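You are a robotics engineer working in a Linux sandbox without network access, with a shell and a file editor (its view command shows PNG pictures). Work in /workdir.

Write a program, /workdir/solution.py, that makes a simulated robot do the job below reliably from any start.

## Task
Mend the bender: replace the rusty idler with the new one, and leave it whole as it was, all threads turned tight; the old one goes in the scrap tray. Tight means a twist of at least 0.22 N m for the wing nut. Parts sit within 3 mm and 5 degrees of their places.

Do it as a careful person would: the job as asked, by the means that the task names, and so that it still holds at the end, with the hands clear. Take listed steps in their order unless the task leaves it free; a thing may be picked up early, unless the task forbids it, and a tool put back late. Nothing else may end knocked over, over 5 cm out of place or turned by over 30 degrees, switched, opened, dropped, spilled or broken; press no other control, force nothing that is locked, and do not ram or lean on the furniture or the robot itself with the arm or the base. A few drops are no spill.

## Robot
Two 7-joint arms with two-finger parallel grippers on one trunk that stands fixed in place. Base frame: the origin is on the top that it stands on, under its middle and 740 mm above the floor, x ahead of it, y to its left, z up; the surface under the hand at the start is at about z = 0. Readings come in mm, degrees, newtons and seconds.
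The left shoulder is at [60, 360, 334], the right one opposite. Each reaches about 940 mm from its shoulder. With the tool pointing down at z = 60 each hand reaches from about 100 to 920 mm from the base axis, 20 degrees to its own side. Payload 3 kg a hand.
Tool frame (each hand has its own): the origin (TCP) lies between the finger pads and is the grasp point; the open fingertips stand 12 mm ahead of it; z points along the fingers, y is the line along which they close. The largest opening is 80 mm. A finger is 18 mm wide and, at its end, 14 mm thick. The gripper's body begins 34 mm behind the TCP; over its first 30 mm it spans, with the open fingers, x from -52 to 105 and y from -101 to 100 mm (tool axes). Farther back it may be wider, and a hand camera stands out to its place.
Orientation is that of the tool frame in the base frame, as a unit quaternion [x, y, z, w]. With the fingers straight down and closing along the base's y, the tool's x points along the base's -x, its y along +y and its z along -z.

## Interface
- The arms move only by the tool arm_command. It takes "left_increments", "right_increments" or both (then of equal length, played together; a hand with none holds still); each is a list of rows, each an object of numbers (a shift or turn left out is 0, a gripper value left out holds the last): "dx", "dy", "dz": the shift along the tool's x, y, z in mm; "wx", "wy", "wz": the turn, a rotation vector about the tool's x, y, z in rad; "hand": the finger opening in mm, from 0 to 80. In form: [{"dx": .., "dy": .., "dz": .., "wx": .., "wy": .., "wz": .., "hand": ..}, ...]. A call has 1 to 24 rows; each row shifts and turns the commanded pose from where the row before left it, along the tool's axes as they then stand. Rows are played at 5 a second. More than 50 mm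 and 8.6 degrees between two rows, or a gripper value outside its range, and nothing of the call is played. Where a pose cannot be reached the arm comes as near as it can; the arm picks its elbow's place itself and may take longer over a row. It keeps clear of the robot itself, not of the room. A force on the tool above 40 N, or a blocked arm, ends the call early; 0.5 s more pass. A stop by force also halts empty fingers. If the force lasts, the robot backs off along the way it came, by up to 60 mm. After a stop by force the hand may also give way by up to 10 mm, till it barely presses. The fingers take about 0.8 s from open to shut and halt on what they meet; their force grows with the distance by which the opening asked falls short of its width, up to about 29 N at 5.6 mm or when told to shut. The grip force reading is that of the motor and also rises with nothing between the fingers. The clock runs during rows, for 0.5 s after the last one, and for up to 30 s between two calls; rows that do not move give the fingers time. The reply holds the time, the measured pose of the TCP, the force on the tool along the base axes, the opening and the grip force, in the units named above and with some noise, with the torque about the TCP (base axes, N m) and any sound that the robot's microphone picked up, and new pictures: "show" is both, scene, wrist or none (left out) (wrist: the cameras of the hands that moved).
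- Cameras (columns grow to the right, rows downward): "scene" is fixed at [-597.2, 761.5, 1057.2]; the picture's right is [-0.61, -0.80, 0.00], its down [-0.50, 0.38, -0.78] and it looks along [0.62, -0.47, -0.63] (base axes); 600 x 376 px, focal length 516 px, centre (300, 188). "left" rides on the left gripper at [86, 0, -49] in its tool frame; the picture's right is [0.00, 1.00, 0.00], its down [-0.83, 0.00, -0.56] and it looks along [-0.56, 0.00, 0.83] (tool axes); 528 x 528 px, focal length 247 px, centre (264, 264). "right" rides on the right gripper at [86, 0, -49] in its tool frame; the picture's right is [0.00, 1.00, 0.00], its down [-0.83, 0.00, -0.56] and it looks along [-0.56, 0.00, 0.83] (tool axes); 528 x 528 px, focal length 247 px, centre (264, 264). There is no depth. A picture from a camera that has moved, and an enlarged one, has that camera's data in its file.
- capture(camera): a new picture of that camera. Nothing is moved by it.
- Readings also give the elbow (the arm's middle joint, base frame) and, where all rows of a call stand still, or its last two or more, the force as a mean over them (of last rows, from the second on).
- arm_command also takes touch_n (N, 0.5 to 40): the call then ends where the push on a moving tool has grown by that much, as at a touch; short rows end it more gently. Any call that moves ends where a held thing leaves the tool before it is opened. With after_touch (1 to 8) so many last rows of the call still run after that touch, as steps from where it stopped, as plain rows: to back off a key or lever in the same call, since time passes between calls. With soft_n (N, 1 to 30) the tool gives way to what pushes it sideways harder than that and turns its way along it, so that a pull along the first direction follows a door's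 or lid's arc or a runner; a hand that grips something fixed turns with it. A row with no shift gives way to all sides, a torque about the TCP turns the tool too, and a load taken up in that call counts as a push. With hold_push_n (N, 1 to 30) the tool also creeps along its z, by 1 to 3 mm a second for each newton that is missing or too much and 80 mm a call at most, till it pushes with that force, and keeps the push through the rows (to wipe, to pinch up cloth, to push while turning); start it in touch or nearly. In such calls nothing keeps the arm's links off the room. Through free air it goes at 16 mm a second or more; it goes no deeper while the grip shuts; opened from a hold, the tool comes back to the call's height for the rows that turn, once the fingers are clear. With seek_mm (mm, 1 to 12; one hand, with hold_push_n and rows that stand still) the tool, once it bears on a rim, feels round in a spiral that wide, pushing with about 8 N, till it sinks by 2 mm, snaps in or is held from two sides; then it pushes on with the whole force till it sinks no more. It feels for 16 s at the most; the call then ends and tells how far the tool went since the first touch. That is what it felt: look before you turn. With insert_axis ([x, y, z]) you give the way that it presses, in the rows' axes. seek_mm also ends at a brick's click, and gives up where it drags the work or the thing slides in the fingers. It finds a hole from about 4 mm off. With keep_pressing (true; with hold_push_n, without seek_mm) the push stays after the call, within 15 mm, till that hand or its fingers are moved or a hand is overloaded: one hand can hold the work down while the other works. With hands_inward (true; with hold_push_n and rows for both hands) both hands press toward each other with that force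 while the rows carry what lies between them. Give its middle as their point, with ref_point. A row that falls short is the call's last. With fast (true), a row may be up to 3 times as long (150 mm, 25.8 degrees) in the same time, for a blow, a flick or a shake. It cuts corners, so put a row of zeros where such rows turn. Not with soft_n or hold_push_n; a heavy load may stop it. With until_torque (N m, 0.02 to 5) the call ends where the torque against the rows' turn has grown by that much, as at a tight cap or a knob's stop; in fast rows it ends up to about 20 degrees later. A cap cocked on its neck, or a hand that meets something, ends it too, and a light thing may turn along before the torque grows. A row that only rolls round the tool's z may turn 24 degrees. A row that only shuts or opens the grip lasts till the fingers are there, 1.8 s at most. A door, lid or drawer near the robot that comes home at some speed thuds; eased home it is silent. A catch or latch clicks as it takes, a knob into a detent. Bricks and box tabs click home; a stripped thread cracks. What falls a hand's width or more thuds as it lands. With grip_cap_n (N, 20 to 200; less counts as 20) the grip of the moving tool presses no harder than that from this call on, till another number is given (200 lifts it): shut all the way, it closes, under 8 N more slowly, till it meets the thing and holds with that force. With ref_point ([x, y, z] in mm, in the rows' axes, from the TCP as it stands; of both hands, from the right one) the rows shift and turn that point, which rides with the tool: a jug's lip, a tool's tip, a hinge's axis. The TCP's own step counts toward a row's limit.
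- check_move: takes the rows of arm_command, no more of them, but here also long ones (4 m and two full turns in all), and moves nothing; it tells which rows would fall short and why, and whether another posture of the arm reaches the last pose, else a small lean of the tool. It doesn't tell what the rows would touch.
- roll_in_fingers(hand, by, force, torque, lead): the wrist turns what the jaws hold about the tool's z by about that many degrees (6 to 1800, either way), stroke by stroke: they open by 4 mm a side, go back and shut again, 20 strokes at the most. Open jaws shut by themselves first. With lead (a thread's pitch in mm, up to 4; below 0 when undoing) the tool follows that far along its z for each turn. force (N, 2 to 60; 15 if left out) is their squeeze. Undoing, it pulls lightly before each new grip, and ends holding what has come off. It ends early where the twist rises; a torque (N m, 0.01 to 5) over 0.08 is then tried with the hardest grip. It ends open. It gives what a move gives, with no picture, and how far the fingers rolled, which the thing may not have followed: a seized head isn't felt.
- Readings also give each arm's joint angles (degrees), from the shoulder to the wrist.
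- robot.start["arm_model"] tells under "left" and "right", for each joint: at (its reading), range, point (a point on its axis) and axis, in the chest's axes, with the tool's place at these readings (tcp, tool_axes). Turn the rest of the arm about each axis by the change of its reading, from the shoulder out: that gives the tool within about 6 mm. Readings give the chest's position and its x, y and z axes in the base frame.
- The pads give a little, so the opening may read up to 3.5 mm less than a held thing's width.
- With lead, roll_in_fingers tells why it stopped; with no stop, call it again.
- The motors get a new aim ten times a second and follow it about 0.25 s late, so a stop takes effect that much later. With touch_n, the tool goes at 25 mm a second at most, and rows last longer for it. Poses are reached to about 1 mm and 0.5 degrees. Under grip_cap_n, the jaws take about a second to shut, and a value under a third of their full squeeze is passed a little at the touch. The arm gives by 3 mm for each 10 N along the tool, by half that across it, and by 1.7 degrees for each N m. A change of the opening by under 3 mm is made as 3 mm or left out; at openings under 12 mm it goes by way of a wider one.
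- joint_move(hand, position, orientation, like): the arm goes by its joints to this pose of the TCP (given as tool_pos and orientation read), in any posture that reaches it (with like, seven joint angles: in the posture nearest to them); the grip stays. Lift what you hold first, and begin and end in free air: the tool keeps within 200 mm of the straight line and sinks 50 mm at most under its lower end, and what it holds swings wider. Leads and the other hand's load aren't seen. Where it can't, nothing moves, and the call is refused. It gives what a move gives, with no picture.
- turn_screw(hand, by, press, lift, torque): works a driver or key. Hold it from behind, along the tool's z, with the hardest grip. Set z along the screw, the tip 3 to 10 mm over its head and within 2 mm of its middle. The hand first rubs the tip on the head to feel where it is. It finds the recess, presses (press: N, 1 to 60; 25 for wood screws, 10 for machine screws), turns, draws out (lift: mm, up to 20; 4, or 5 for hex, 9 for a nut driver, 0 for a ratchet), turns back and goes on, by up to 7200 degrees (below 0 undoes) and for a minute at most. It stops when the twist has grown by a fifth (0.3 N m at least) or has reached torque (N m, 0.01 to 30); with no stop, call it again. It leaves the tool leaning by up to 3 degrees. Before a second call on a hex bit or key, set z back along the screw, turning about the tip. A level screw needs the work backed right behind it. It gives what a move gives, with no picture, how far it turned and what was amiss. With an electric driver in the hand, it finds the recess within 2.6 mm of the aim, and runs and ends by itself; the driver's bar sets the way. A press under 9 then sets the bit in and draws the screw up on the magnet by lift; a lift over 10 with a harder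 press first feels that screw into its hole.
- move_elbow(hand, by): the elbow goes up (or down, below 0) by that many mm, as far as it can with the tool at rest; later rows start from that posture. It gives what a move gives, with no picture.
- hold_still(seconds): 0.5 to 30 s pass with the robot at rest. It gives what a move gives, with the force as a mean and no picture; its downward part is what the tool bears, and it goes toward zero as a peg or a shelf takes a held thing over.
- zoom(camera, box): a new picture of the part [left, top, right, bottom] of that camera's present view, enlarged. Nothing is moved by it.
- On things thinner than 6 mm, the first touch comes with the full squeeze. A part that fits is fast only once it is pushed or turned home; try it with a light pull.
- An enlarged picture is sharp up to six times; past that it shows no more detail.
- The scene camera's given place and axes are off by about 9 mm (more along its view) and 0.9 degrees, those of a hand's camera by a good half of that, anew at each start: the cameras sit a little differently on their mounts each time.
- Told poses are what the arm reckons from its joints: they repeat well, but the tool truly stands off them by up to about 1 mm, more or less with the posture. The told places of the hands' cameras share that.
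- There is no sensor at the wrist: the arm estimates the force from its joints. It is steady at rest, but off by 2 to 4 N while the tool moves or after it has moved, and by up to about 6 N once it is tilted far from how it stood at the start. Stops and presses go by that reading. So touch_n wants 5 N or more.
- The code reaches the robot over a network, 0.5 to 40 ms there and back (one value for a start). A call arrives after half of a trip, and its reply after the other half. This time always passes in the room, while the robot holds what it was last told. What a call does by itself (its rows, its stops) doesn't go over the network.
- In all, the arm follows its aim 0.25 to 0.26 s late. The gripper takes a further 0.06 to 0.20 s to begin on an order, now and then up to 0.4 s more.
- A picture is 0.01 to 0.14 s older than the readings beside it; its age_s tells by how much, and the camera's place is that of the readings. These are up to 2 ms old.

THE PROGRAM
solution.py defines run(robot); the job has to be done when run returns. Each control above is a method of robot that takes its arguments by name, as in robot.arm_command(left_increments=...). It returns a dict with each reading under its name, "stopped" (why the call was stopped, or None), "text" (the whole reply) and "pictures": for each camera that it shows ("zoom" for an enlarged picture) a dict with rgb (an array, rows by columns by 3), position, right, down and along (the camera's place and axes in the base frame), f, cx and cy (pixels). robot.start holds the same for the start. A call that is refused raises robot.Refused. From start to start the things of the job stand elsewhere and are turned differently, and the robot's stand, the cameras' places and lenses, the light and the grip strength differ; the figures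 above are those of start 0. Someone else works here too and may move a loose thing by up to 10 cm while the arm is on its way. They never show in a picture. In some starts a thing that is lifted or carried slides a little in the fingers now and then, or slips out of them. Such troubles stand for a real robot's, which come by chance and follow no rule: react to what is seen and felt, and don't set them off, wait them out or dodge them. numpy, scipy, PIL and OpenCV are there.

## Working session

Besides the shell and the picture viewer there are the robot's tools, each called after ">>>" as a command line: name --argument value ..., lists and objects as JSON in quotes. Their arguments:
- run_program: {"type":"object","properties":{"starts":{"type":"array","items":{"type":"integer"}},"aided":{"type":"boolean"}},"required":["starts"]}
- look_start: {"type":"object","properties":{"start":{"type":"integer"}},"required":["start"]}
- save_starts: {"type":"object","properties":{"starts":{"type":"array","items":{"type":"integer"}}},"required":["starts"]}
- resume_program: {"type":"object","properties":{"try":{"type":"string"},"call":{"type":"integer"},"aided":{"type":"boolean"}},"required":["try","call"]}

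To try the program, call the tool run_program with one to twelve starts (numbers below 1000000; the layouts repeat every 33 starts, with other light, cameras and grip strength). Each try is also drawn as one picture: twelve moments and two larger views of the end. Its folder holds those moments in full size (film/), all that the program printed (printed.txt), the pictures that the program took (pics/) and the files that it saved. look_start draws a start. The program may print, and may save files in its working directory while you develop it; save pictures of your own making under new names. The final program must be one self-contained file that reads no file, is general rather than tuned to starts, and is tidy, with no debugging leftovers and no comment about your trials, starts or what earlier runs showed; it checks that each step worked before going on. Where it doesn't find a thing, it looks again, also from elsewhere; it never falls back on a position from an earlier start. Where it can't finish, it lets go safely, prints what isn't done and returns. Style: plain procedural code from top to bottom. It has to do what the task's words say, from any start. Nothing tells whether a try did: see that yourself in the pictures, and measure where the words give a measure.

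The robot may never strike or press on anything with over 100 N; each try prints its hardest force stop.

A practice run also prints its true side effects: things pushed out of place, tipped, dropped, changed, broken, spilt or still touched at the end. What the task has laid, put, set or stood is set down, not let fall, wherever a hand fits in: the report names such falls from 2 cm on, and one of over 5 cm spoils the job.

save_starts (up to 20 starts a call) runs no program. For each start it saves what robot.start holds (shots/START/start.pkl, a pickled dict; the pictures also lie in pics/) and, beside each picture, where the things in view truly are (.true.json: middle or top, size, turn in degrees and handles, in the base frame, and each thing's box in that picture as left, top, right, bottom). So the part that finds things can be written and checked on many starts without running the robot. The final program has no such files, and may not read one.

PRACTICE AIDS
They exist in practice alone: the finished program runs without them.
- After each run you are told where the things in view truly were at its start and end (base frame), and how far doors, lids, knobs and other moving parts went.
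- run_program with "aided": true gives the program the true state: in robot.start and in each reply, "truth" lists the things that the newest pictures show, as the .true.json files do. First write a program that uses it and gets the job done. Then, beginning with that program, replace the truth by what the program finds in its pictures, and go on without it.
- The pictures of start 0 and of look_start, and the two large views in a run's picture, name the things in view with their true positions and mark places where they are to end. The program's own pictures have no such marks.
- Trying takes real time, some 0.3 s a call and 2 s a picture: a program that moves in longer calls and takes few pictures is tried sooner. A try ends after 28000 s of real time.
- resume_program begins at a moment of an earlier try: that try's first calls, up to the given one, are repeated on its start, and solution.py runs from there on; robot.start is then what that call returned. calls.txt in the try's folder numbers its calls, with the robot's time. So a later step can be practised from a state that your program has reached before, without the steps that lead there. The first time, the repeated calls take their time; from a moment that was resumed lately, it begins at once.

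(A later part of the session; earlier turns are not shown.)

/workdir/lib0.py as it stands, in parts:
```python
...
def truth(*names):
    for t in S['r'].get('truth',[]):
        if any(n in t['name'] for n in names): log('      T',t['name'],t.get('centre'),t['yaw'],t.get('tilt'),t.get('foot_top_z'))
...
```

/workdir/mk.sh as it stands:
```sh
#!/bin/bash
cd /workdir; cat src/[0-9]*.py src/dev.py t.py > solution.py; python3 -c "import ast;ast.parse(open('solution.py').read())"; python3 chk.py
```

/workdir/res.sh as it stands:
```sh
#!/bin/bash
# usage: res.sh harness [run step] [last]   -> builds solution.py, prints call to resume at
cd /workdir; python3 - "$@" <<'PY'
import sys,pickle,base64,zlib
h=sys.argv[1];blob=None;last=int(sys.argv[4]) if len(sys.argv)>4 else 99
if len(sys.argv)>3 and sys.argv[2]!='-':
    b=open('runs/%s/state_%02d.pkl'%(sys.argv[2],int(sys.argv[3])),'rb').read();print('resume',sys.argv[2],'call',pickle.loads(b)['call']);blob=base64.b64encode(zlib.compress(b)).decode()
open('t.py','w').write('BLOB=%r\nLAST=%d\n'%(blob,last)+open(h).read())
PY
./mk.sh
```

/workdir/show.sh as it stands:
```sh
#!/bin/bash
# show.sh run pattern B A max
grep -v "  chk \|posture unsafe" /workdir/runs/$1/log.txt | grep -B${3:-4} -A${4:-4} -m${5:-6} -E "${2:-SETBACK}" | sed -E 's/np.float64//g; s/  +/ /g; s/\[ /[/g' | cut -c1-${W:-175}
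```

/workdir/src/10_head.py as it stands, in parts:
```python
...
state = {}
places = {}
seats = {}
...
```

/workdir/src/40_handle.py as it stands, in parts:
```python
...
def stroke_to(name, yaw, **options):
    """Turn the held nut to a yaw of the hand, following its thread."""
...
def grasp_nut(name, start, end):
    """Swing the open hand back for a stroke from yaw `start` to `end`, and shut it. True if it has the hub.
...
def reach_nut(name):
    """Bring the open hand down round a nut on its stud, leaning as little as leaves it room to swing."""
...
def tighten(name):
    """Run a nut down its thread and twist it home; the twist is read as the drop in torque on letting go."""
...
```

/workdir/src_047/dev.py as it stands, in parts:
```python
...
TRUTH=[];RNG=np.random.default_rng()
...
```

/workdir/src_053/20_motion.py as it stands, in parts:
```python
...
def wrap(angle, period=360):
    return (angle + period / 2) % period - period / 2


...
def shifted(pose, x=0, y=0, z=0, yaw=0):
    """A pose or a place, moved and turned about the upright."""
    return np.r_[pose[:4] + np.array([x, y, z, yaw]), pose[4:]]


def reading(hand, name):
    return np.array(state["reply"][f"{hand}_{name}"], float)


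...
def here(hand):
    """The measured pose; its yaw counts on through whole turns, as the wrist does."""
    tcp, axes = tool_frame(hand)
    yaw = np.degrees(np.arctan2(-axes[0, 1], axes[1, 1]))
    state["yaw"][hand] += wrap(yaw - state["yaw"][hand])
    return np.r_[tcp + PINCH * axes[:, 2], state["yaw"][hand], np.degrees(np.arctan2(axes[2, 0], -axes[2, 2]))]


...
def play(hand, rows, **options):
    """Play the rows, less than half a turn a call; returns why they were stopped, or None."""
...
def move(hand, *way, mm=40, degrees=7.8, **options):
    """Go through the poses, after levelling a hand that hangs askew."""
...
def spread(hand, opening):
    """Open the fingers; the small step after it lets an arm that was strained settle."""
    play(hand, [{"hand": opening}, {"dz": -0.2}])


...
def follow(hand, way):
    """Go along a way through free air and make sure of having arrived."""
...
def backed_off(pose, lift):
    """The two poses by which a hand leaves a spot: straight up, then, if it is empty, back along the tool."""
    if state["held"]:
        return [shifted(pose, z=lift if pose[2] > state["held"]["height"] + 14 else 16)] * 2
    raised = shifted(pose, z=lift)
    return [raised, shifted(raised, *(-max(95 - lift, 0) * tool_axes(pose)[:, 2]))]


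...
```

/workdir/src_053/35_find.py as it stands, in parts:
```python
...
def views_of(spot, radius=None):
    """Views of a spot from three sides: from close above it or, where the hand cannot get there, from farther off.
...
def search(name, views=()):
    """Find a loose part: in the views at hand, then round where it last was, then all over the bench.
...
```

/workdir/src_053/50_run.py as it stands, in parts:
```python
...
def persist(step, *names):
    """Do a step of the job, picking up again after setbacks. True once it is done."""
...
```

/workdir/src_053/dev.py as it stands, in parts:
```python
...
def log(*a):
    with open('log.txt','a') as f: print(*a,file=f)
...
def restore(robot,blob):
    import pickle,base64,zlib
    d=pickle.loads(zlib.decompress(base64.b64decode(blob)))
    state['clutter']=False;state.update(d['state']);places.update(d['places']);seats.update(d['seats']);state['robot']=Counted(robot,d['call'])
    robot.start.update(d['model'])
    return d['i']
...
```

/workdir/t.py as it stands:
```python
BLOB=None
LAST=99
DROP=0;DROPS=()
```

```bash
cd /workdir && grep -c "" /dev/null; for r in runs/05[0-4]_start*; do [ -f $r/log.txt ] && echo $(basename $r) $(grep "^slide idler" $r/log.txt | awk '{printf "%s ",$4}'); done | awk 'NF>2' ; echo; grep -h "^slide idler" runs/05[0-4]_start*/log.txt | wc -l; W=170 ./show.sh 054_start269 "== done 7" 0 60 1
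```

```text
0
050_start259 40.4 0.5
051_start233 36.9 -0.2
051_start247 37.9 0.6
051_start255 29.3 -3.1
052_start245 37.1 -0.8
052_start250 37.1 -0.2
054_start269 12.1 11.7 11.2 11.1 10.7 10.4 10.1 0.1

50
== done 7 fit the top plate cpu 0.4 t 1040.9
grip right [179.6 -15.4 12. 82.7 0. ] [52, 12, 0, 0]
look far nut [179.6 -15.4 0. 82.7 0. 0. ] [-0.3 -1.2 0. -9.8 0. 0. ] 0.58
took far nut 1051 [179.6 -15.5 11.9 72.8 -0.1] F 0.6 -0.2 0.3 Tz 0.1 w 15.4 [76, 19, -3, 159, 9, 2, -8] 
 lifted 1054 [179.8 -15.4 28. 72.9 -0.1] F 0.6 -0.8 -2.0 Tz -0.01 w 15.4 [75, 15, -2, 160, 9, 5, -9] 
set far nut gap -0.2 1061 [255. -14.7 11.8 105.8 -0.5] F -0.3 0.3 2.9 Tz 0.11 w 15.4 [57, 21, 2, 154, -5, 5, -42] 
grip right [255. -14.7 12. 90.5 32. ] [52, 12, 0, 0]
look far nut [255. -14.7 0. 105.5 0. 0. ] [0.3 -1.6 0. 0.5 0. 0. ] 0.78
took far nut 1072 [254.8 -14.5 11.9 90.8 32.2] F 0.0 0.2 0.1 Tz 0.04 w 15.7 [61, 28, 4, 133, -20, 51, -9] 
 lifted 1074 [254.7 -14.5 27.7 90.8 31.8] F 0.3 -0.1 -0.5 Tz 0.02 w 15.7 [61, 25, 4, 134, -19, 52, -10] 
 swing 1082 [120.1 241.7 92.2 -32.8 32. ] F 1.7 1.9 1.5 Tz 0.07 w 15.7 [55, 31, 26, 121, 42, 26, 72] 
 swing 1083 [120.4 241.3 91.8 -32.8 32. ] F 0.9 2.2 1.1 Tz 0.1 w 15.7 [47, 33, 34, 122, 33, 23, 78] 
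nut on gap 0.1 1088 [120.2 242. 73.1 -32.7 31.9] F 2.9 4.0 2.9 Tz 0.19 w 15.7 [46, 36, 35, 121, 32, 20, 78] 
 turned 1090 [119.8 242. 73. -94.5 32.1] F 1.9 3.3 4.8 Tz -0.02 w 15.7 [57, 41, 40, 122, 65, -26, 106] 
 pull 0.1 1092 [119.8 242. 73. -94.4 31.8] F 1.1 1.3 -10.3 Tz 0.08 w 15.7 [57, 41, 40, 122, 65, -25, 106] 
 grasp -19 1097 [120.5 241.4 72. -60.6 31.7] F 0.5 1.4 1.3 Tz 0.14 w 15.7 [49, 36, 38, 126, 48, -1, 89] 
stroke -34 60.2 1099 [120. 241.1 72.2 -94.7 32. ] F -0.8 3.4 1.0 Tz 0.17 w 15.7 [56, 42, 41, 122, 65, -26, 106] 
 grasp -86 1104 [121. 242. 72.9 -28.1 32.2] F 1.8 1.6 0.7 Tz 0.1 w 38.5 [48, 36, 33, 120, 31, 25, 75] 
stroke -67 59.9 1106 [120.2 241.4 72.7 -94.7 32.1] F 1.3 1.8 0.4 Tz -0.06 w 38.5 [56, 42, 41, 123, 65, -26, 106] 
 grasp 80 1110 [120.2 241.6 71.6 -80.7 32.1] F 1.6 1.4 0.8 Tz 0.05 w 38.1 [51, 40, 42, 125, 58, -17, 99] 
stroke -14 59.9 1111 [120.1 241.3 71.7 -94.7 32. ] F -0.5 4.2 2.1 Tz 0.09 w 38.1 [56, 42, 40, 122, 66, -26, 106] 
 grasp 13 1116 [120.3 242.1 72.3 -27.7 32. ] F 2.8 3.8 -0.1 Tz 0.33 w 15.7 [48, 36, 32, 119, 31, 26, 74] 
stroke -68 59.7 1119 [120.2 241.8 72.1 -95.3 32.4] F 0.2 6.1 1.4 Tz 0.28 w 15.7 [54, 43, 43, 122, 65, -28, 105] 
 grasp -20 1124 [120.4 241.8 72.1 -62.3 31.8] F 2.7 1.5 0.3 Tz 0.18 w 15.7 [50, 36, 38, 125, 52, -1, 88] 
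stroke -33 59.5 1125 [120.1 241.9 72. -94.9 32.1] F 1.2 2.3 1.4 Tz 0.12 w 15.7 [54, 43, 44, 122, 66, -28, 104] 
 grasp -87 1131 [120.3 242. 70.9 -28.1 31.9] F 2.3 1.0 -0.2 Tz 0.05 w 38.5 [50, 36, 31, 119, 33, 25, 73] 
stroke -66 59.3 1133 [120.2 241.8 71. -94.6 32. ] F 1.1 4.6 0.4 Tz 0.01 w 38.5 [53, 44, 45, 121, 67, -28, 102] 
 grasp 81 1138 [120.1 241.8 70.5 -81.8 32. ] F 0.0 1.2 1.4 Tz 0.03 w 38.1 [50, 41, 44, 124, 63, -19, 94] 
stroke -13 59.3 1138 [120.2 241.9 70.4 -94.7 32.2] F -0.4 0.3 2.1 Tz 0.08 w 38.1 [52, 45, 46, 121, 66, -29, 102] 
 grasp 14 1144 [120.7 241.8 70.9 -28.5 31.9] F 2.3 1.9 0.9 Tz -0.04 w 15.7 [51, 35, 30, 119, 35, 25, 72] 
stroke -66 59.0 1146 [120. 241.5 70.6 -94.9 31.8] F 1.2 1.1 0.7 Tz 0.0 w 15.7 [53, 44, 45, 121, 68, -29, 101] 
 grasp -20 1151 [120.4 241.4 71.9 -60.4 32.1] F 0.6 2.1 0.9 Tz 0.14 w 15.7 [51, 36, 37, 125, 55, 1, 83] 
stroke -35 58.9 1152 [120. 241. 71.8 -95.1 32. ] F -0.1 -1.9 1.7 Tz 0.13 w 15.7 [51, 46, 47, 121, 68, -30, 100] 
 grasp -89 1158 [121.7 241.6 71.1 -26.6 31.8] F 1.9 1.7 0.9 Tz 0.18 w 38.5 [52, 35, 28, 119, 35, 27, 70] 
stroke -68 58.7 1161 [119.8 240.3 70.8 -94.5 32. ] F -3.2 2.2 0.0 Tz 0.2 w 38.5 [50, 47, 49, 121, 68, -31, 98] 
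 grasp 81 1165 [120.3 242.2 70.4 -83.8 32.2] F 0.0 3.7 0.3 Tz 0.08 w 38.1 [48, 44, 47, 122, 66, -23, 90] 
stroke -11 58.6 1166 [120.3 242.1 70.5 -94.7 32. ] F -0.4 2.3 1.3 Tz 0.07 w 38.1 [51, 46, 47, 121, 68, -30, 99] 
 grasp 15 1170 [120.5 242. 71.2 -28.7 31.8] F 2.4 2.2 0.8 Tz 0.14 w 15.7 [53, 35, 28, 119, 38, 26, 70] 
stroke -66 58.4 1173 [119.9 241.6 71.1 -94.6 31.8] F 1.9 2.4 1.1 Tz 0.01 w 15.7 [51, 46, 47, 120, 69, -30, 98] 
 grasp -19 1177 [120.7 241.4 71.1 -60.6 32. ] F 1.6 0.8 0.8 Tz 0.12 w 15.7 [54, 35, 34, 124, 60, 1, 80] 
stroke -34 58.3 1179 [119.9 241. 71. -94.5 32.1] F -3.6 0.7 1.3 Tz 0.11 w 15.7 [50, 46, 48, 121, 67, -30, 99] 
 grasp -87 1185 [121.2 241.7 70.5 -27. 31.7] F 1.4 0.8 0.3 Tz 0.19 w 38.5 [53, 35, 28, 118, 36, 27, 70] 
stroke -68 58.1 1188 [120.3 240.9 70.3 -94.7 32. ] F -3.7 1.3 1.9 Tz 0.23 w 38.5 [50, 46, 48, 121, 67, -31, 99] 
 grasp 80 1192 [120.1 240.9 70.1 -81.3 31.9] F 1.0 0.8 1.1 Tz 0.28 w 38.1 [49, 42, 45, 123, 66, -19, 89] 
stroke -13 58.0 1193 [119.9 240.9 70. -94.5 32.1] F -1.9 0.0 0.5 Tz 0.21 w 38.1 [51, 46, 47, 121, 66, -30, 100] 
 grasp 12 1198 [121.2 241.6 69.9 -27.1 31.4] F 1.0 2.6 0.9 Tz 0.12 w 15.7 [53, 35, 28, 119, 35, 27, 71] 
stroke -68 57.8 1201 [120.2 240.8 69.6 -94.8 32.1] F -3.8 -0.2 -0.3 Tz 0.18 w 15.7 [50, 46, 47, 121, 67, -30, 100] 
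 grasp -20 1206 [120.5 241.3 69.8 -62.6 32. ] F 0.0 -0.1 0.6 Tz 0.16 w 15.7 [52, 36, 36, 124, 58, -1, 82] 
stroke -32 57.7 1207 [120.1 241.1 69.7 -94.6 31.8] F -1.7 -2.3 0.3 Tz 0.27 w 15.7 [51, 46, 47, 121, 68, -30, 99] 
 grasp -88 1213 [120.8 241.8 69.3 -26.8 31.8] F 1.5 1.0 1.8 Tz 0.07 w 38.5 [54, 35, 27, 118, 37, 27, 70] 
stroke -68 57.4 1216 [120. 241.4 69.2 -94.9 32.1] F -2.4 3.4 0.7 Tz 0.1 w 38.5 [50, 47, 48, 121, 67, -32, 99] 
 grasp 80 1219 [120. 242.2 69.8 -82.6 32.2] F 0.6 0.7 0.8 Tz 0.01 w 38.1 [48, 43, 46, 122, 66, -21, 90] 
stroke -12 57.4 1220 [120. 242.2 69.8 -94.6 32. ] F -0.1 4.2 1.0 Tz 0.1 w 38.1 [50, 47, 48, 120, 68, -31, 98] 
 grasp 12 1225 [120.6 241.8 70.2 -27. 31.9] F 2.5 2.9 1.9 Tz 0.29 w 15.7 [54, 35, 26, 118, 38, 27, 69] 
stroke -68 57.2 1227 [120.1 241.4 69.8 -94.9 32.1] F -2.1 3.3 1.4 Tz 0.21 w 15.7 [50, 47, 48, 121, 67, -31, 99] 
 grasp -20 1233 [120.1 242.3 69.1 -62.7 31.9] F 1.9 1.6 0.1 Tz 0.11 w 15.7 [53, 36, 36, 124, 59, -1, 82] 
stroke -32 57.0 1234 [120.2 242. 68.8 -94.9 32.1] F 1.4 -0.3 2.0 Tz 0.15 w 15.7 [51, 46, 47, 121, 67, -31, 100] 
 grasp -87 1240 [120.4 242.1 69.7 -27.4 32. ] F 2.4 1.9 2.1 Tz 0.12 w 38.5 [53, 35, 28, 119, 36, 27, 70] 
stroke -67 56.8 1242 [120. 241.8 69.5 -94.8 32.2] F 0.5 5.5 0.9 Tz 0.21 w 38.5 [50, 47, 48, 121, 67, -31, 99] 
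 grasp 81 1245 [120. 241.7 68.9 -82.8 32. ] F 1.6 -0.3 1.3 Tz 0.2 w 38.1 [49, 43, 45, 123, 65, -21, 92] 
stroke -12 56.8 1246 [120.2 241.7 68.8 -94.6 31.9] F 2.7 1.0 0.8 Tz 0.2 w 38.1 [51, 46, 47, 121, 67, -30, 99] 
```

```bash
cd /workdir && cat > t_end.py <<'E'
DROP=0;DROPS=()
def nut_true(name):
    r=state['robot'].capture(camera='right')
    c=[t for t in r['truth'] if t['name']=='wing nut' and np.linalg.norm(np.array(t['centre'][:2])-seats[name][:2])<8]
    return (c[0]['yaw'],c[0]['centre'][2]) if c else (np.nan,np.nan)
def probe(name):
    reach_nut(name);swing=state['swing'][name]
    y0,z=nut_true(name);places[name][3]=y0
    log('PROBE',name,'yaw',y0,'z',z)
    for _ in range(3):
        hub=grasp_nut(name,swing[2],swing[1]);seen=[];d=0
        log('PROBE start',name,hub,'%.1f'%wrap(nut_true(name)[0]-y0))
        while here('right')[3]>swing[1]+3:
            move('right',shifted(here('right'),yaw=-3),degrees=1.5)
            d=wrap(nut_true(name)[0]-y0);seen.append('%.1f/%.2f'%(d,reading('right','torque')[2]))
            if d<-1.2 or len(seen)>16: break
        loaded=reading('right','torque')[2];play('right',[{'hand':52}])
        print('PROBE',name,'moved %.1f twist %.2f'%(d,loaded-reading('right','torque')[2]),' '.join(seen[-9:]))
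        if d<-1.2: break
        spread('right',52);places[name][3]=y0
    spread('right',52)
    if swing[0] > 20: move("right", np.r_[here("right")[:3] + [0, 0, 2], swing[2] - 6, swing[0]], degrees=7)
    follow("right", backed_off(here("right"), 20))
def run0(robot):
    reply=dict(robot.start);restore(robot,BLOB);state['reply']=reply;state['yaw']['right']=0;state['tag']='x'
    for name in ('cap','crank'):
        if persist(park,name): pass
    v=views_of(places['bender'])
    print([(t['name'],[round(v) for v in t['centre']]) for t in TRUTH if 'idler' in t['name']])
    for name in ('far nut','near nut'): persist(probe,name)
E
./res.sh t_end.py 054_start269 12; tail -2 runs/053_start269/calls.txt
```

```text
resume 054_start269 call 1269
undefined hook in run0
1664 2594.2 s arm_command
1665 2594.3 s capture
```

>>> resume_program --try "053_start269" --call 1665 --aided true

```text
start 269: the program ran to its end; ended at 2760 s after 196 calls; force stops 0; side effects: none; picture: runs/055_start269/film.png
truly, at the start (base frame, mm): idler middle [106.0, 192.0, 31.0], turned -90.0 degrees; idler middle [235.0, 164.0, 15.0], turned -132.0 degrees; top plate middle [122.0, 150.0, 57.0], turned -90.0 degrees; crank middle [175.0, 150.0, 100.0], turned 0.0 degrees; shaft cap middle [137.0, 150.0, 102.0], turned -90.0 degrees; scrap tray top [160.0, -170.0, 4.0], turned -90.0 degrees; leaflet middle [409.0, 412.0, 133.0], turned -93.0 degrees; rolled hoop middle [460.0, -310.0, 10.0], turned -90.0 degrees; rolled hoop middle [440.0, -150.0, 10.0], turned -90.0 degrees; scrap tray middle [160.0, -170.0, 15.0], turned -90.0 degrees
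truly, at the end (base frame, mm): idler middle [106.0, 192.0, 31.0], turned -90.0 degrees; idler middle [106.0, 108.0, 31.0], turned -176.0 degrees; drive roller middle [136.0, 150.0, 59.0], turned -90.0 degrees; top plate middle [122.0, 150.0, 57.0], turned -90.0 degrees; crank middle [314.0, 106.0, 30.0], turned 1.0 degrees; wing nut middle [120.0, 58.0, 65.0], turned -123.0 degrees; shaft cap middle [255.0, -16.0, 10.0], turned -120.0 degrees; rusty idler middle [172.0, -150.0, 19.0], turned -157.0 degrees; scrap tray top [160.0, -170.0, 4.0], turned -90.0 degrees; scrap tray middle [160.0, -170.0, 15.0], turned -90.0 degrees; rolled hoop middle [440.0, -150.0, 10.0], turned -90.0 degrees; leaflet middle [409.0, 412.0, 133.0], turned -93.0 degrees
[('idler', [106, 192, 31]), ('idler', [106, 108, 31]), ('rusty idler', [172, -150, 19])]
PROBE far nut moved 0.0 twist 0.33 0.0/0.18 0.0/0.20 0.0/0.26 0.0/0.21 0.0/0.19 0.0/0.30 0.0/0.22 0.0/0.21 0.0/0.43
PROBE far nut moved 0.0 twist 0.47 0.0/0.11 0.0/0.09 0.0/0.04 0.0/-0.04 0.0/0.20 0.0/0.28 0.0/0.20 0.0/0.28 0.0/0.54
PROBE far nut moved 0.0 twist 0.29 0.0/0.23 0.0/0.15 0.0/0.15 0.0/0.21 0.0/0.30 0.0/0.38 0.0/0.30 0.0/0.31 0.0/0.47
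PROBE near nut moved -3.0 twist 0.04 -3.0/0.07
```

```bash
cd /workdir; grep -v "  chk " runs/055_start269/log.txt | sed -E 's/  +/ /g' | cut -c1-180 | tail -32; python3 - <<'E'
import json
for l in open('/workdir/runs/055_start269/truth.jsonl'):
    d=json.loads(l)
    n=[(round(t['centre'][1]),t['yaw']) for t in d['truth'] or [] if t['name']=='wing nut']
    print(round(d['time']),n,end='; ')
E
```

```text
grip right [136.3 149.7 99. 126.5 0. ] [54, 7, 0, 0]
took cap 2596 [136.2 150.2 98.9 126.7 0.3] F 0.6 -1.0 1.1 Tz -0.08 w 24.8 [46, 21, 33, 133, -23, 31, -29] 
 lifted 2599 [136.2 150.3 124.2 126.6 0.1] F 1.1 0.3 -0.5 Tz -0.02 w 24.8 [44, 17, 36, 134, -19, 34, -32] 
set cap gap -0.5 2607 [255.2 -14.7 6.5 105.3 -0.1] F 0.1 0.1 4.6 Tz 0.02 w 24.8 [42, 23, 11, 151, -35, 7, -18] 
 swing 2611 [254.4 -15.1 100.2 105.3 -0.1] F 0.6 1.2 1.1 Tz -0.13 w 53.5 [35, 3, 25, 157, -3, 20, -42] 
 swing 2612 [254.5 -15.2 100.2 105.3 -0.2] F 0.4 1.3 1.7 Tz -0.08 w 53.5 [47, 3, 13, 157, -2, 20, -44] 
grip right [136.3 149.7 77. -1.1 0. ] [54, 10, 0, 0]
took crank 2624 [136.2 149.7 77.5 -0.8 0.2] F 0.7 -0.3 2.7 Tz 0.07 w 25.9 [65, 21, 15, 134, -12, 26, 91] 
 lifted 2628 [136. 148.9 121.8 -0.8 0.1] F 1.0 -0.3 -1.8 Tz -0.08 w 25.9 [63, 15, 18, 135, -8, 31, 88] 
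set crank gap 2.1 2635 [271.3 105. 13.8 0.4 7.7] F 0.3 -0.4 3.3 Tz -0.01 w 25.9 [47, 31, 16, 130, -3, 24, 64] 
 swing 2638 [278.3 104.6 106.7 0.3 8.1] F 1.1 0.0 1.2 Tz -0.08 w 53.9 [56, 17, 8, 132, 9, 35, 55] 
 swing 2639 [278.3 104.6 106.5 0.2 8.1] F 2.0 0.1 0.8 Tz -0.04 w 53.9 [62, 17, 1, 132, 12, 35, 53] 
posture refused [ 67.8 3.8 20.9 135.7 -25.3 40.7 -80.2] it found no way there; nothing moved
 swing 2665 [153.6 220. 149.4 -32.9 31.9] F 1.4 2.0 1.7 Tz -0.02 w 80.1 [42, 23, 35, 125, 36, 31, 76] 
range [ 32. -94.7 -26.7]
PROBE far nut yaw -68.0 z 65.0
 grasp -19 2673 [120.5 241.8 64.6 -48.7 32.3] F -0.3 0.3 1.9 Tz 0.01 w 15.7 [48, 37, 36, 124, 44, 8, 81] 
PROBE start far nut True 0.0
 grasp -19 2693 [120.4 241.7 65.4 -49.1 32.2] F 1.2 3.3 1.6 Tz 0.05 w 15.7 [48, 37, 37, 124, 43, 8, 82] 
PROBE start far nut True 0.0
 grasp -19 2714 [120.9 241.6 65.7 -48.8 31.6] F 4.5 1.0 0.4 Tz 0.1 w 15.7 [50, 36, 34, 124, 45, 9, 81] 
PROBE start far nut True 0.0
 swing 2736 [152.8 220.2 151.5 -32.8 31.7] F 1.1 1.5 0.8 Tz 0.07 w 51.8 [58, 20, 18, 124, 45, 35, 71] 
 swing 2738 [152.4 219.8 152.1 -32.8 31.7] F 0.8 0.1 0.9 Tz 0.01 w 51.8 [71, 19, 5, 123, 50, 38, 68] 
range [ 0. 138.8 264.8]
PROBE near nut yaw -120.0 z 65.0
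 grasp -20 2756 [120. 57.9 64.8 259.6 -0.1] F 0.5 0.4 1.3 Tz 0.12 w 15.7 [70, 13, 10, 151, -8, 16, -172] 
PROBE start near nut True 0.0
2643 [(242, -68.0), (58, -120.0)]; 2649 [(242, -68.0), (58, -120.0)]; 2653 [(242, -68.0), (58, -120.0)]; 2670 [(242, -68.0)]; 2673 [(242, -68.0)]; 2674 [(242, -68.0)]; 2675 [(242, -68.0)]; 2676 [(242, -68.0)]; 2677 [(242, -68.0)]; 2678 [(242, -68.0)]; 2679 [(242, -68.0)]; 2680 [(242, -68.0)]; 2681 [(242, -68.0)]; 2682 [(242, -68.0)]; 2683 [(242, -68.0)]; 2684 [(242, -68.0)]; 2684 [(242, -68.0)]; 2686 [(242, -68.0)]; 2686 [(242, -68.0)]; 2688 [(242, -68.0)]; 2693 [(242, -68.0)]; 2694 [(242, -68.0)]; 2695 [(242, -68.0)]; 2696 [(242, -68.0)]; 2697 [(242, -68.0)]; 2698 [(242, -68.0)]; 2699 [(242, -68.0)]; 2700 [(242, -68.0)]; 2701 [(242, -68.0)]; 2702 [(242, -68.0)]; 2703 [(242, -68.0)]; 2704 [(242, -68.0)]; 2705 [(242, -68.0)]; 2706 [(242, -68.0)]; 2707 [(242, -68.0)]; 2708 [(242, -68.0)]; 2714 [(242, -68.0)]; 2715 [(242, -68.0)]; 2716 [(242, -68.0)]; 2717 [(242, -68.0)]; 2718 [(242, -68.0)]; 2719 [(242, -68.0)]; 2720 [(242, -68.0)]; 2721 [(242, -68.0)]; 2722 [(242, -68.0)]; 2723 [(242, -68.0)]; 2724 [(242, -68.0)]; 2725 [(242, -68.0)]; 2726 [(242, -68.0)]; 2727 [(242, -68.0)]; 2728 [(242, -68.0)]; 2729 [(242, -68.0)]; 2754 [(58, -120.0)]; 2756 [(58, -120.0)]; 2757 [(58, -123.0)]; 
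```

```bash
cd /workdir; python3 - <<'E'
import glob,re,numpy as np
loose=[];last=[];near=[]
for f in glob.glob('runs/0[45]*_start*/log.txt'):
    if not re.search(r'runs/(047|049|05[0-4])',f): continue
    seq=[]
    for l in open(f):
        if l.startswith('   twist'): seq.append((float(l.split()[1]),l.split()[2]))
        elif l.startswith('== done 8') or l.startswith('== done 9'):
            if seq: last.append(seq[-1]);loose+=[s[0] for s in seq[:-3]];near.append([s[0] for s in seq[-3:]])
            seq=[]
loose=np.array(loose);print(len(loose),loose.mean().round(3),loose.std().round(3),np.sort(loose)[-12:],np.sort(loose)[:6])
t=np.array([x[0] for x in last]);print(len(t),np.percentile(t,[0,5,25,50,75,100]),sum(x[1]=='True' for x in last))
print([n for n in near if n[-1]<0.42])
E
awk '{d=$2-p;p=$2; if($1>=680&&$1<=1466) printf "%s%s%.1f ",($1%40==0?"\n["$1"] ":""),(substr($4,1,1)=="a"?"":substr($4,1,1)),d}' runs/053_start269/calls.txt
```

```text
561 0.013 0.059 [0.16 0.17 0.17 0.18 0.2  0.2  0.21 0.22 0.23 0.23 0.28 0.31] [-0.23 -0.22 -0.19 -0.19 -0.18 -0.18]
108 [0.37   0.4135 0.4875 0.545  0.63   0.87  ] 96
[[0.21, 0.29, 0.37], [-0.14, 0.03, 0.38], [-0.04, 0.29, 0.37], [0.1, 0.12, 0.41], [0.0, 0.03, 0.39], [-0.02, 0.03, 0.41]]

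[680] 3.5 1.0 2.1 1.0 1.0 0.9 1.8 2.5 1.7 2.3 1.6 1.3 1.7 1.1 1.2 2.5 1.4 2.3 1.8 1.7 1.2 1.5 1.4 2.5 0.7 1.7 2.4 2.1 1.0 1.6 1.0 1.3 2.6 1.1 2.3 1.4 1.9 1.3 1.5 1.4 
[720] 2.5 1.7 2.3 2.0 1.0 0.7 1.0 0.9 1.2 2.5 1.3 2.4 1.3 1.8 1.3 1.6 1.3 2.5 1.5 2.4 1.1 1.0 1.7 0.9 1.2 2.5 1.4 2.3 2.2 1.8 1.1 1.5 1.4 2.5 1.7 2.3 1.2 1.3 1.5 0.9 
[760] 1.2 2.5 1.4 2.5 2.2 1.7 0.8 1.3 1.6 1.7 2.6 1.4 2.4 1.5 1.0 1.6 1.0 1.1 2.7 1.1 2.3 1.4 1.9 1.3 1.6 1.3 2.6 1.4 2.4 1.7 1.0 1.6 1.0 1.1 2.6 1.3 2.4 1.3 1.8 1.1 
[800] 1.5 1.4 2.5 1.5 2.3 2.0 1.0 1.4 0.9 1.2 2.5 1.2 2.3 1.4 1.7 1.4 1.5 1.4 2.5 1.2 2.3 1.1 1.0 1.7 0.9 1.2 2.5 1.1 2.4 1.7 1.8 1.3 1.6 1.3 2.7 1.7 2.9 0.7 1.2 0.9 
[840] 1.0 1.1 1.4 1.1 0.9 1.8 1.5 2.8 1.1 1.0 2.5 1.7 3.1 0.9 1.0 0.9 1.0 1.6 2.4 1.7 1.0 2.5 1.2 5.9 1.2 0.9 1.7 1.2 2.3 1.4 0.9 2.6 1.4 4.7 1.7 1.0 0.9 1.7 1.3 1.0 
[880] 0.9 2.5 1.2 3.9 1.2 0.9 1.9 1.3 2.4 1.1 0.9 2.8 0.8 1.4 4.1 1.0 0.9 1.0 1.4 1.4 1.1 1.0 2.6 1.2 3.9 1.1 1.0 1.7 1.2 2.1 1.2 0.9 2.6 0.7 1.6 1.9 0.9 1.1 1.0 0.9 
[920] 1.4 3.5 1.2 0.9 2.2 1.3 3.0 1.1 0.9 2.6 1.6 1.3 1.0 1.1 1.0 1.3 1.2 3.7 1.2 0.9 1.8 1.1 2.7 1.6 0.9 2.2 1.2 2.9 1.1 1.0 2.5 1.5 3.9 1.6 0.9 1.1 1.1 1.4 1.1 1.0 
[960] 1.8 1.3 2.9 1.5 1.0 2.5 1.7 3.9 1.2 0.9 1.4 1.1 1.4 1.5 1.0 1.7 1.4 2.7 1.6 0.9 2.2 1.1 3.0 1.5 1.0 2.5 1.7 1.4 0.9 1.2 0.9 0.9 1.4 3.9 2.0 1.0 1.7 1.2 3.1 2.0 
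[1000] 0.9 2.2 1.1 3.0 1.1 1.0 2.5 1.7 1.2 0.9 1.6 0.9 1.0 1.1 4.0 1.3 1.0 2.1 1.1 3.0 1.1 1.0 2.1 1.2 2.7 1.1 1.0 2.1 1.2 3.7 1.6 0.9 2.2 1.1 3.0 1.9 1.0 2.5 1.5 3.9 
[1040] 1.2 0.9 1.0 1.1 1.4 1.2 0.9 2.2 1.1 2.8 1.1 0.9 2.7 1.5 1.5 1.0 1.1 0.9 1.4 1.3 3.8 1.3 1.0 2.1 1.3 3.0 1.1 1.0 2.5 1.7 1.8 0.9 1.6 0.9 1.0 1.3 3.6 1.1 1.0 1.7 
[1080] 1.3 2.8 1.5 1.0 2.1 1.2 2.9 1.6 0.9 2.6 0.7 1.7 1.7 0.9 1.2 0.9 0.9 1.2 3.7 1.2 0.9 2.2 1.3 3.0 1.1 1.0 2.1 1.4 2.7 1.1 1.0 2.5 1.7 1.3 1.0 1.1 1.2 4.3 j1.1 j1.1 
[1120] c0.1 4.1 1.2 c0.0 c0.1 3.4 c0.0 c4.9 3.2 j1.3 j1.2 j0.9 1.3 1.0 1.0 0.9 0.7 1.0 0.9 1.2 3.7 1.6 0.9 2.2 1.1 3.0 1.5 1.0 2.1 1.4 2.9 1.1 1.0 2.3 1.1 3.0 1.5 1.0 2.1 1.5 
[1160] 4.8 0.8 1.1 0.9 2.6 1.6 1.3 1.0 1.1 1.0 0.9 1.2 3.7 1.1 1.0 2.1 1.2 3.4 1.6 0.9 2.6 0.9 1.3 1.0 1.5 1.0 0.9 1.2 3.9 1.2 0.9 1.7 1.2 2.7 1.2 0.9 2.6 1.4 1.3 0.9 
[1200] 1.1 1.0 0.9 1.2 3.5 1.2 0.9 2.2 1.3 2.9 1.6 0.9 2.2 1.1 3.1 1.6 0.9 2.5 1.7 1.5 0.9 1.2 0.9 1.0 1.1 3.6 1.1 0.9 1.8 1.1 3.2 1.7 1.0 2.1 1.4 2.9 1.2 0.9 2.6 1.4 
[1240] 1.4 0.9 1.1 1.0 0.9 1.4 3.5 1.2 0.9 1.8 1.1 2.7 1.2 1.0 2.1 1.3 3.0 1.1 1.0 2.1 1.4 2.9 2.0 0.9 2.2 1.3 3.0 1.1 0.9 2.6 1.6 4.0 1.3 1.0 0.9 0.8 1.1 1.4 1.5 1.0 
[1280] 1.7 1.3 2.8 1.1 1.0 2.5 1.7 3.9 1.2 0.9 0.9 1.4 1.3 2.0 0.9 2.2 1.1 3.0 1.3 1.0 2.5 1.7 1.2 0.9 1.2 0.9 1.4 1.1 3.8 1.1 0.9 1.9 1.4 2.7 2.0 1.0 2.1 1.1 3.8 2.2 
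[1320] 1.1 2.2 1.3 3.0 1.1 1.0 2.5 1.4 1.7 1.0 1.1 0.9 1.0 1.1 3.8 1.1 1.0 2.1 1.2 3.7 1.6 0.9 2.2 1.1 2.9 1.2 0.9 2.2 1.3 4.2 1.1 1.0 2.5 1.0 2.1 0.9 1.2 0.9 1.5 1.3 
[1360] 3.5 1.1 1.0 2.1 1.4 2.9 1.6 0.9 2.6 1.1 1.3 1.0 1.1 1.0 0.9 1.2 4.5 1.1 1.0 2.1 1.4 4.1 1.6 0.9 2.2 1.3 3.0 0.9 1.0 2.1 1.5 3.0 1.1 1.0 2.5 1.7 1.3 0.9 1.6 0.9 
[1400] 1.4 1.1 5.2 1.1 0.9 2.2 0.9 1.1 4.2 1.1 1.0 2.1 1.4 3.7 1.1 1.0 2.1 1.2 3.7 1.6 0.9 2.2 1.3 3.0 2.0 0.9 2.2 1.1 2.7 1.2 0.9 2.7 0.8 1.6 1.2 1.0 1.1 1.0 1.3 1.2 
[1440] 3.9 1.1 1.0 2.1 1.2 2.7 1.2 0.9 2.6 1.6 5.6 0.9 1.2 0.9 1.4 1.2 1.5 1.6 0.9 1.8 1.1 2.8 1.1 2.5 1.3 j1.1 j1.1 
```

```bash
cd /workdir && python3 - <<'E'
import glob,re,json,numpy as np
def wrap(a,p=360): return (a+p/2)%p-p/2
rows=[]
for d in sorted(glob.glob('runs/0[45]*_start*')):
    if not re.search(r'runs/(047|049|05[014])',d): continue
    try: L=open(d+'/log.txt').read().split('\n')
    except: continue
    T=[json.loads(l) for l in open(d+'/truth.jsonl')]
    for step,name in ((8,'far nut'),(9,'near nut')):
        e=[i for i,l in enumerate(L) if l.startswith('== done %d'%step)]
        b=[i for i,l in enumerate(L) if l.startswith('== done %d'%(step-1))]
        if not e: continue
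        S=L[b[0]:e[0]]
        on=[l for l in S if l.startswith('nut on gap')];tu=[l for l in S if l.startswith(' turned')]
        if not tu: continue
        num=lambda l:[float(v) for v in re.search(r'\[([^\]]*)\]',l).group(1).split()]
        lk=[l for l in S if l.startswith('look '+name)][-1];tk=[l for l in S if l.startswith('took '+name)][-1]
        turn=wrap(num(tk)[3]-num(lk)[3]-0,180)
        p=num(on[-1]);tw=float([l for l in S if l.startswith('   twist')][-1].split()[1]);t=float(L[e[0]].split()[-1])
        ys=[x['yaw'] for r in T if r['time']>t for x in r['truth'] or [] if x['name']=='wing nut' and abs(x['centre'][1]-p[1])<8]
        if not ys: continue
        seat=ys[0]+tw/0.024
        rows.append((d[5:],name,len(on),round(p[4]),round(turn),round(p[3]-num(tu[-1])[3]),round(wrap(p[3]+15-seat+20,180)-20),float(on[-1].split()[3]),len([l for l in S if l.startswith('   twist')])))
for tilt in (True,False):
    R=[r for r in rows if (r[3]>20)==tilt]
    print('tilted' if tilt else 'upright',len(R),'catch',sorted(r[6] for r in R));print(' attempts',[r[2] for r in R if r[2]>1],'slow strokes',sorted(r[8] for r in R))
    print(' ',[r for r in R if r[6]>30 or r[6]<-10])
E
cat > t_dead.py <<'E'
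DROP=0;DROPS=()
def nut_true(name):
    r=state['robot'].capture(camera='right')
    c=[t for t in r['truth'] if t['name']=='wing nut' and np.linalg.norm(np.array(t['centre'][:2])-seats[name][:2])<8]
    return (c[0]['yaw'],c[0]['centre'][2]) if c else (np.nan,np.nan)
def hook(i):
    if i!=2: return
    name='far nut';reach_nut(name);swing=state['swing'][name]
    for _ in range(4):
        grasp_nut(name,swing[1],swing[2]);stroke_to(name,swing[2]);spread('right',52);log('TRUE',nut_true(name))
    plain=globals()['spread'];n=[0]
    def spy(h,o):
        plain(h,o);log('TRUE',nut_true(name),'believed %.0f'%wrap(places[name][3],180));n[0]+=1
        if n[0]>30: raise KeyError('enough')
    globals()['spread']=spy
    tighten(name);log('TIGHT',nut_true(name));raise KeyError('tight')
E
./res.sh t_dead.py -
```

```text
tilted 27 catch [-32, -12, -12, -11, -11, -10, -9, -8, -8, -7, -6, -5, -5, -2, -1, 0, 0, 12, 13, 17, 17, 19, 21, 21, 26, 29, 30]
 attempts [] slow strokes [9, 10, 10, 10, 10, 10, 10, 11, 11, 11, 11, 11, 11, 11, 11, 11, 11, 11, 11, 12, 12, 12, 12, 15, 16, 18, 69]
  [('047_start241', 'far nut', 1, 32, -23, 60, -11, -0.1, 11), ('047_start253', 'far nut', 1, 32, -16, 60, -11, -0.7, 12), ('049_start210', 'far nut', 1, 32, -14, 60, -32, -0.5, 9), ('050_start232', 'far nut', 1, 32, -22, 60, -12, 0.0, 11), ('054_start269', 'far nut', 1, 32, -15, 62, -12, 0.1, 12)]
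upright 57 catch [-15, -9, -9, -8, -7, -6, -6, -6, -5, -5, -5, -5, -4, -4, -4, -3, -3, -3, -3, -3, -2, -2, -2, -2, -2, -2, -1, -1, -1, -1, 0, 0, 0, 0, 1, 2, 2, 2, 2, 2, 2, 3, 3, 4, 4, 5, 5, 6, 8, 8, 11, 13, 13, 14, 17, 20, 21]
 attempts [2, 2, 2] slow strokes [3, 3, 3, 4, 4, 4, 4, 4, 4, 5, 5, 5, 5, 5, 5, 5, 5, 5, 5, 6, 6, 6, 6, 6, 6, 6, 6, 6, 6, 6, 6, 6, 6, 6, 6, 6, 6, 6, 6, 6, 6, 7, 7, 7, 7, 7, 7, 7, 7, 7, 7, 7, 7, 8, 8, 8, 12]
  [('050_start261', 'far nut', 1, 0, -15, 117, -15, -0.7, 6)]
```

```bash
cd /workdir && for d in runs/047* runs/049* runs/05[0124]*; do n=$(grep -c "^   twist" $d/log.txt); [ $n -gt 30 ] && echo $d $n; done; d=$(for d in runs/047* runs/049* runs/05[0124]*; do n=$(grep -c "^   twist" $d/log.txt); [ $n -gt 60 ] && echo $d; done | head -1); awk '/== done 7/,/== done 8/' $d/log.txt | grep -v "  chk " > /tmp/seg.txt; grep -n "nut on\|turned\|pull\|SETB\|look" /tmp/seg.txt | sed -E 's/  +/ /g' | cut -c1-150; python3 - <<'E'
import re
out=[];go=False
for l in open('/tmp/seg.txt'):
    m=re.search(r'\[([^\]]*)\]',l)
    if l.startswith('  grasp'): out.append('\n' *(len(out)%9==0)+'| g%s@%.0f w%s'%(l.split()[1],float(m.group(1).split()[3]),re.search(r' w (\S+)',l).group(1)))
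    elif l.startswith('stroke'): out.append('s%s%s'%(l.split()[1],'!'*('STOP' in l)))
    elif l.startswith('   twist'): out.append('T'+l.split()[1])
s=' '.join(out);i=s.index(' T');print(s[i-60:i+1700]);print('...');print(s[-500:])
E
python3 - "$d" <<'E'
import json,sys
print([(round(r['time']),x['yaw']) for r in map(json.loads,open(sys.argv[1]+'/truth.jsonl')) for x in r['truth'] or [] if x['name']=='wing nut' and abs(x['centre'][1]-242)<8 and r['time']>900][-4:])
E
```

```text
runs/049_start226 75
3:look far nut [ 330.4 -150.3 0. 97.9 0. 0. ] [-1.2 0.3 0. -1.6 0. 0. ] 0.69
8:nut on gap -0.1 1741 [119. 243.4 72.9 -36.4 31.9] F 0.3 -1.2 2.4 Tz 0.14 w 15.9 [51, 35, 32, 121, 39, 19, 76] 
9: turned 1744 [120.8 243.9 72.6 -94.9 32.1] F 3.5 3.0 2.8 Tz 0.29 w 15.9 [53, 44, 45, 121, 68, -29, 101] 
10: pull 0.1 1745 [120.8 244. 72.6 -94.9 31.7] F 2.6 4.5 -8.8 Tz 0.29 w 15.9 [54, 44, 44, 120, 69, -28, 100] 
265:SETBACK the far nut does not come tight
w16.1 s-41 | g-68@-46 w16.1 s-49 | g-69@-46 w37.6 s-33! s-15 T-0.01 | g80@-65 w16.1 s-30 | g-19@-54 w16.1 s-40 | g-68@-46 w37.6 s-49 | g80@-65 w38.2 s-29 
| g32@-46 w16.1 s-48 | g-20@-54 w16.1 s-41 | g-69@-46 w16.1 s-49 | g-70@-46 w37.8 s-35! s-3 T0.03 | g80@-54 w16.1 s-40 T-0.05 | g-19@-54 w16.1 s-40 T-0.02 | g-68@-46 w37.6 s-28! s-3 T-0.03 | g81@-48 w16.1 s-47 T0.00 | g-20@-54 w16.1 s-40 T0.07 | g-68@-46 w37.6 s-15! s-3 T0.02 | g-89@-46 w16.1 s-49 T0.02 | g-70@-46 w37.8 s-48! s0 T-0.04 | g81@-65 w16.1 s-29 T0.01 | g-20@-54 w16.1 s-40 T0.00 | g-68@-46 w37.6 s-14! s-3 T0.02 | g-88@-46 w16.1 s-49 T0.10 | g-70@-46 w37.8 s-49 T-0.22 | g80@-65 w16.1 s-30 T-0.01 | g-20@-54 w16.1 s-41 T0.03 | g-69@-46 w37.4 s-49 T0.09 | g80@-65 w16.1 s-29 T-0.04 | g-19@-54 w16.1 s-41 T0.10 | g-68@-46 w37.6 s-17! s-3 T-0.02 
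| g90@-46 w16.1 s-49 T0.00 | g-20@-54 w16.1 s-19! s-8 T0.03 | g-20@-82 w16.1 s-13 T0.23 | g-19@-50 w36.9 s-7! s-3 T0.02 | g-85@-46 w16.1 s-49 T-0.05 | g-70@-46 w37.8 s-28! s-3 T0.00 | g80@-47 w16.1 s-48 T0.03 | g-20@-54 w16.1 s-42! s1 T-0.03 | g-69@-46 w37.8 s-20! s-3 T0.00 | g88@-46 w16.1 s-48 T0.08 | g-20@-54 w16.1 s-41 T0.10 | g-68@-46 w37.8 s-23! s-3 T0.01 | g83@-46 w16.1 s-49 T0.06 
| g-19@-54 w16.1 s-40 T0.03 | g-67@-46 w37.5 s-25! s-3 T-0.01 | g82@-46 w16.1 s-49 T0.31 | g-19@-50 w37.0 s-8! s-3 T0.03 | g-85@-46 w16.1 s-49! s0 T0.00 
| g-70@-46 w37.8 s-23! s-3 T-0.04 | g85@-46 w16.1 s-49 T0.00 | g-19@-54 w16.1 s-40 T-0.02 | g-68@-46 w37.6 s-44! s-3 T0.13 | g81@-65 w16.1 s-30 T0.05 | g-19@-54 w16.1 s-40 T0.04 | g-68@-46 w37.4 s-19! s-3 T-0.01 | g88@-46 w16.1 s-49 T0.02 
| g-20@-54 w16.1 s-41 T0.05 | g-69@-46 w37.8 s-32! s-3 T-0.12 | g81@-51 w16.1 s-44 T0.01 | g-20@-54 w16.1 s-41 T0.05 | g-68@-46 w37.6 s-25! s-3 T-0.04 | g82@-46 w
...
3 T-0.04 | g82@-46 w16.1 s-48 T0.00 | g-19@-55 w16.1 s-38! s-1 T0.02 | g-82@-31 w38.5 s-64 T-0.06 
| g81@-78 w37.6 s-17 T0.03 | g18@-31 w15.9 s-64 T0.03 | g-20@-57 w16.1 s-37 T0.02 
| g-84@-31 w38.5 s-63! s-1 T0.06 | g80@-79 w37.5 s-15 T0.04 | g17@-31 w15.9 s-64 T-0.06 | g-20@-58 w16.1 s-37 T0.11 | g-84@-31 w38.4 s-7! s-3 T-0.01 | g87@-32 w38.2 s-63 T0.00 | g24@-31 w15.9 s-64 T0.05 | g-19@-55 w16.1 s-40 T0.03 | g-81@-32 w38.2 s-62 T-0.08 | g80@-76 w37.8 s-18 T0.01 | g17@-31 w15.9 s-24! s-7 T0.55
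[(3173, -35.0), (3180, -35.0), (3216, -35.0), (3219, -35.0)]
```

>>> run_program --starts '[269,264]' --aided true

```text
start 269: the program ran to its end; ended at 466 s after 346 calls; force stops 1, the hardest at 40 N; side effects: none; picture: runs/056_start269/film.png
truly, at the start (base frame, mm): idler middle [106.0, 192.0, 31.0], turned -90.0 degrees; idler middle [235.0, 164.0, 15.0], turned -132.0 degrees; top plate middle [122.0, 150.0, 57.0], turned -90.0 degrees; crank middle [175.0, 150.0, 100.0], turned 0.0 degrees; shaft cap middle [137.0, 150.0, 102.0], turned -90.0 degrees; scrap tray top [160.0, -170.0, 4.0], turned -90.0 degrees; leaflet middle [409.0, 412.0, 133.0], turned -93.0 degrees; rolled hoop middle [460.0, -310.0, 10.0], turned -90.0 degrees; rolled hoop middle [440.0, -150.0, 10.0], turned -90.0 degrees; scrap tray middle [160.0, -170.0, 15.0], turned -90.0 degrees
truly, at the end (base frame, mm): idler middle [106.0, 192.0, 31.0], turned -90.0 degrees; idler middle [235.0, 164.0, 15.0], turned -132.0 degrees; top plate middle [122.0, 150.0, 57.0], turned -90.0 degrees; crank middle [403.0, 75.0, 30.0], turned 1.0 degrees; wing nut middle [120.0, 242.0, 65.0], turned -93.0 degrees; scrap tray top [160.0, -170.0, 4.0], turned -90.0 degrees; leaflet middle [409.0, 412.0, 133.0], turned -93.0 degrees; scrap tray middle [160.0, -170.0, 15.0], turned -90.0 degrees
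CRASH KeyError('enough')

start 264: the program ran to its end; ended at 755 s after 535 calls; force stops 1, the hardest at 40 N; side effects: none; picture: runs/056_start264/film.png
truly, at the start (base frame, mm): idler middle [106.0, 192.0, 31.0], turned -90.0 degrees; idler middle [232.0, 94.0, 15.0], turned -100.0 degrees; top plate middle [122.0, 150.0, 57.0], turned -90.0 degrees; crank middle [175.0, 150.0, 100.0], turned 0.0 degrees; wing nut middle [120.0, 58.0, 65.0], turned -90.0 degrees; shaft cap middle [137.0, 150.0, 102.0], turned -90.0 degrees; rusty idler middle [106.0, 108.0, 31.0], turned -90.0 degrees; scrap tray top [160.0, -170.0, 4.0], turned -90.0 degrees; rolled hoop middle [460.0, -310.0, 10.0], turned -90.0 degrees; rolled hoop middle [440.0, -150.0, 10.0], turned -90.0 degrees; leaflet middle [429.0, 367.0, 133.0], turned -84.0 degrees; scrap tray middle [160.0, -170.0, 15.0], turned -90.0 degrees
truly, at the end (base frame, mm): idler middle [106.0, 192.0, 31.0], turned -90.0 degrees; idler middle [232.0, 94.0, 15.0], turned -100.0 degrees; top plate middle [122.0, 150.0, 57.0], turned -90.0 degrees; crank middle [389.0, 44.0, 30.0], turned -1.0 degrees; wing nut middle [120.0, 242.0, 65.0], turned -93.0 degrees; rusty idler middle [106.0, 108.0, 31.0], turned -90.0 degrees; scrap tray top [160.0, -170.0, 4.0], turned -90.0 degrees; leaflet middle [438.0, 371.0, 133.0], turned -82.0 degrees; scrap tray middle [160.0, -170.0, 15.0], turned -90.0 degrees
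the crank slipped out of the fingers
the fingers did not close on the crank
CRASH KeyError('enough')
```

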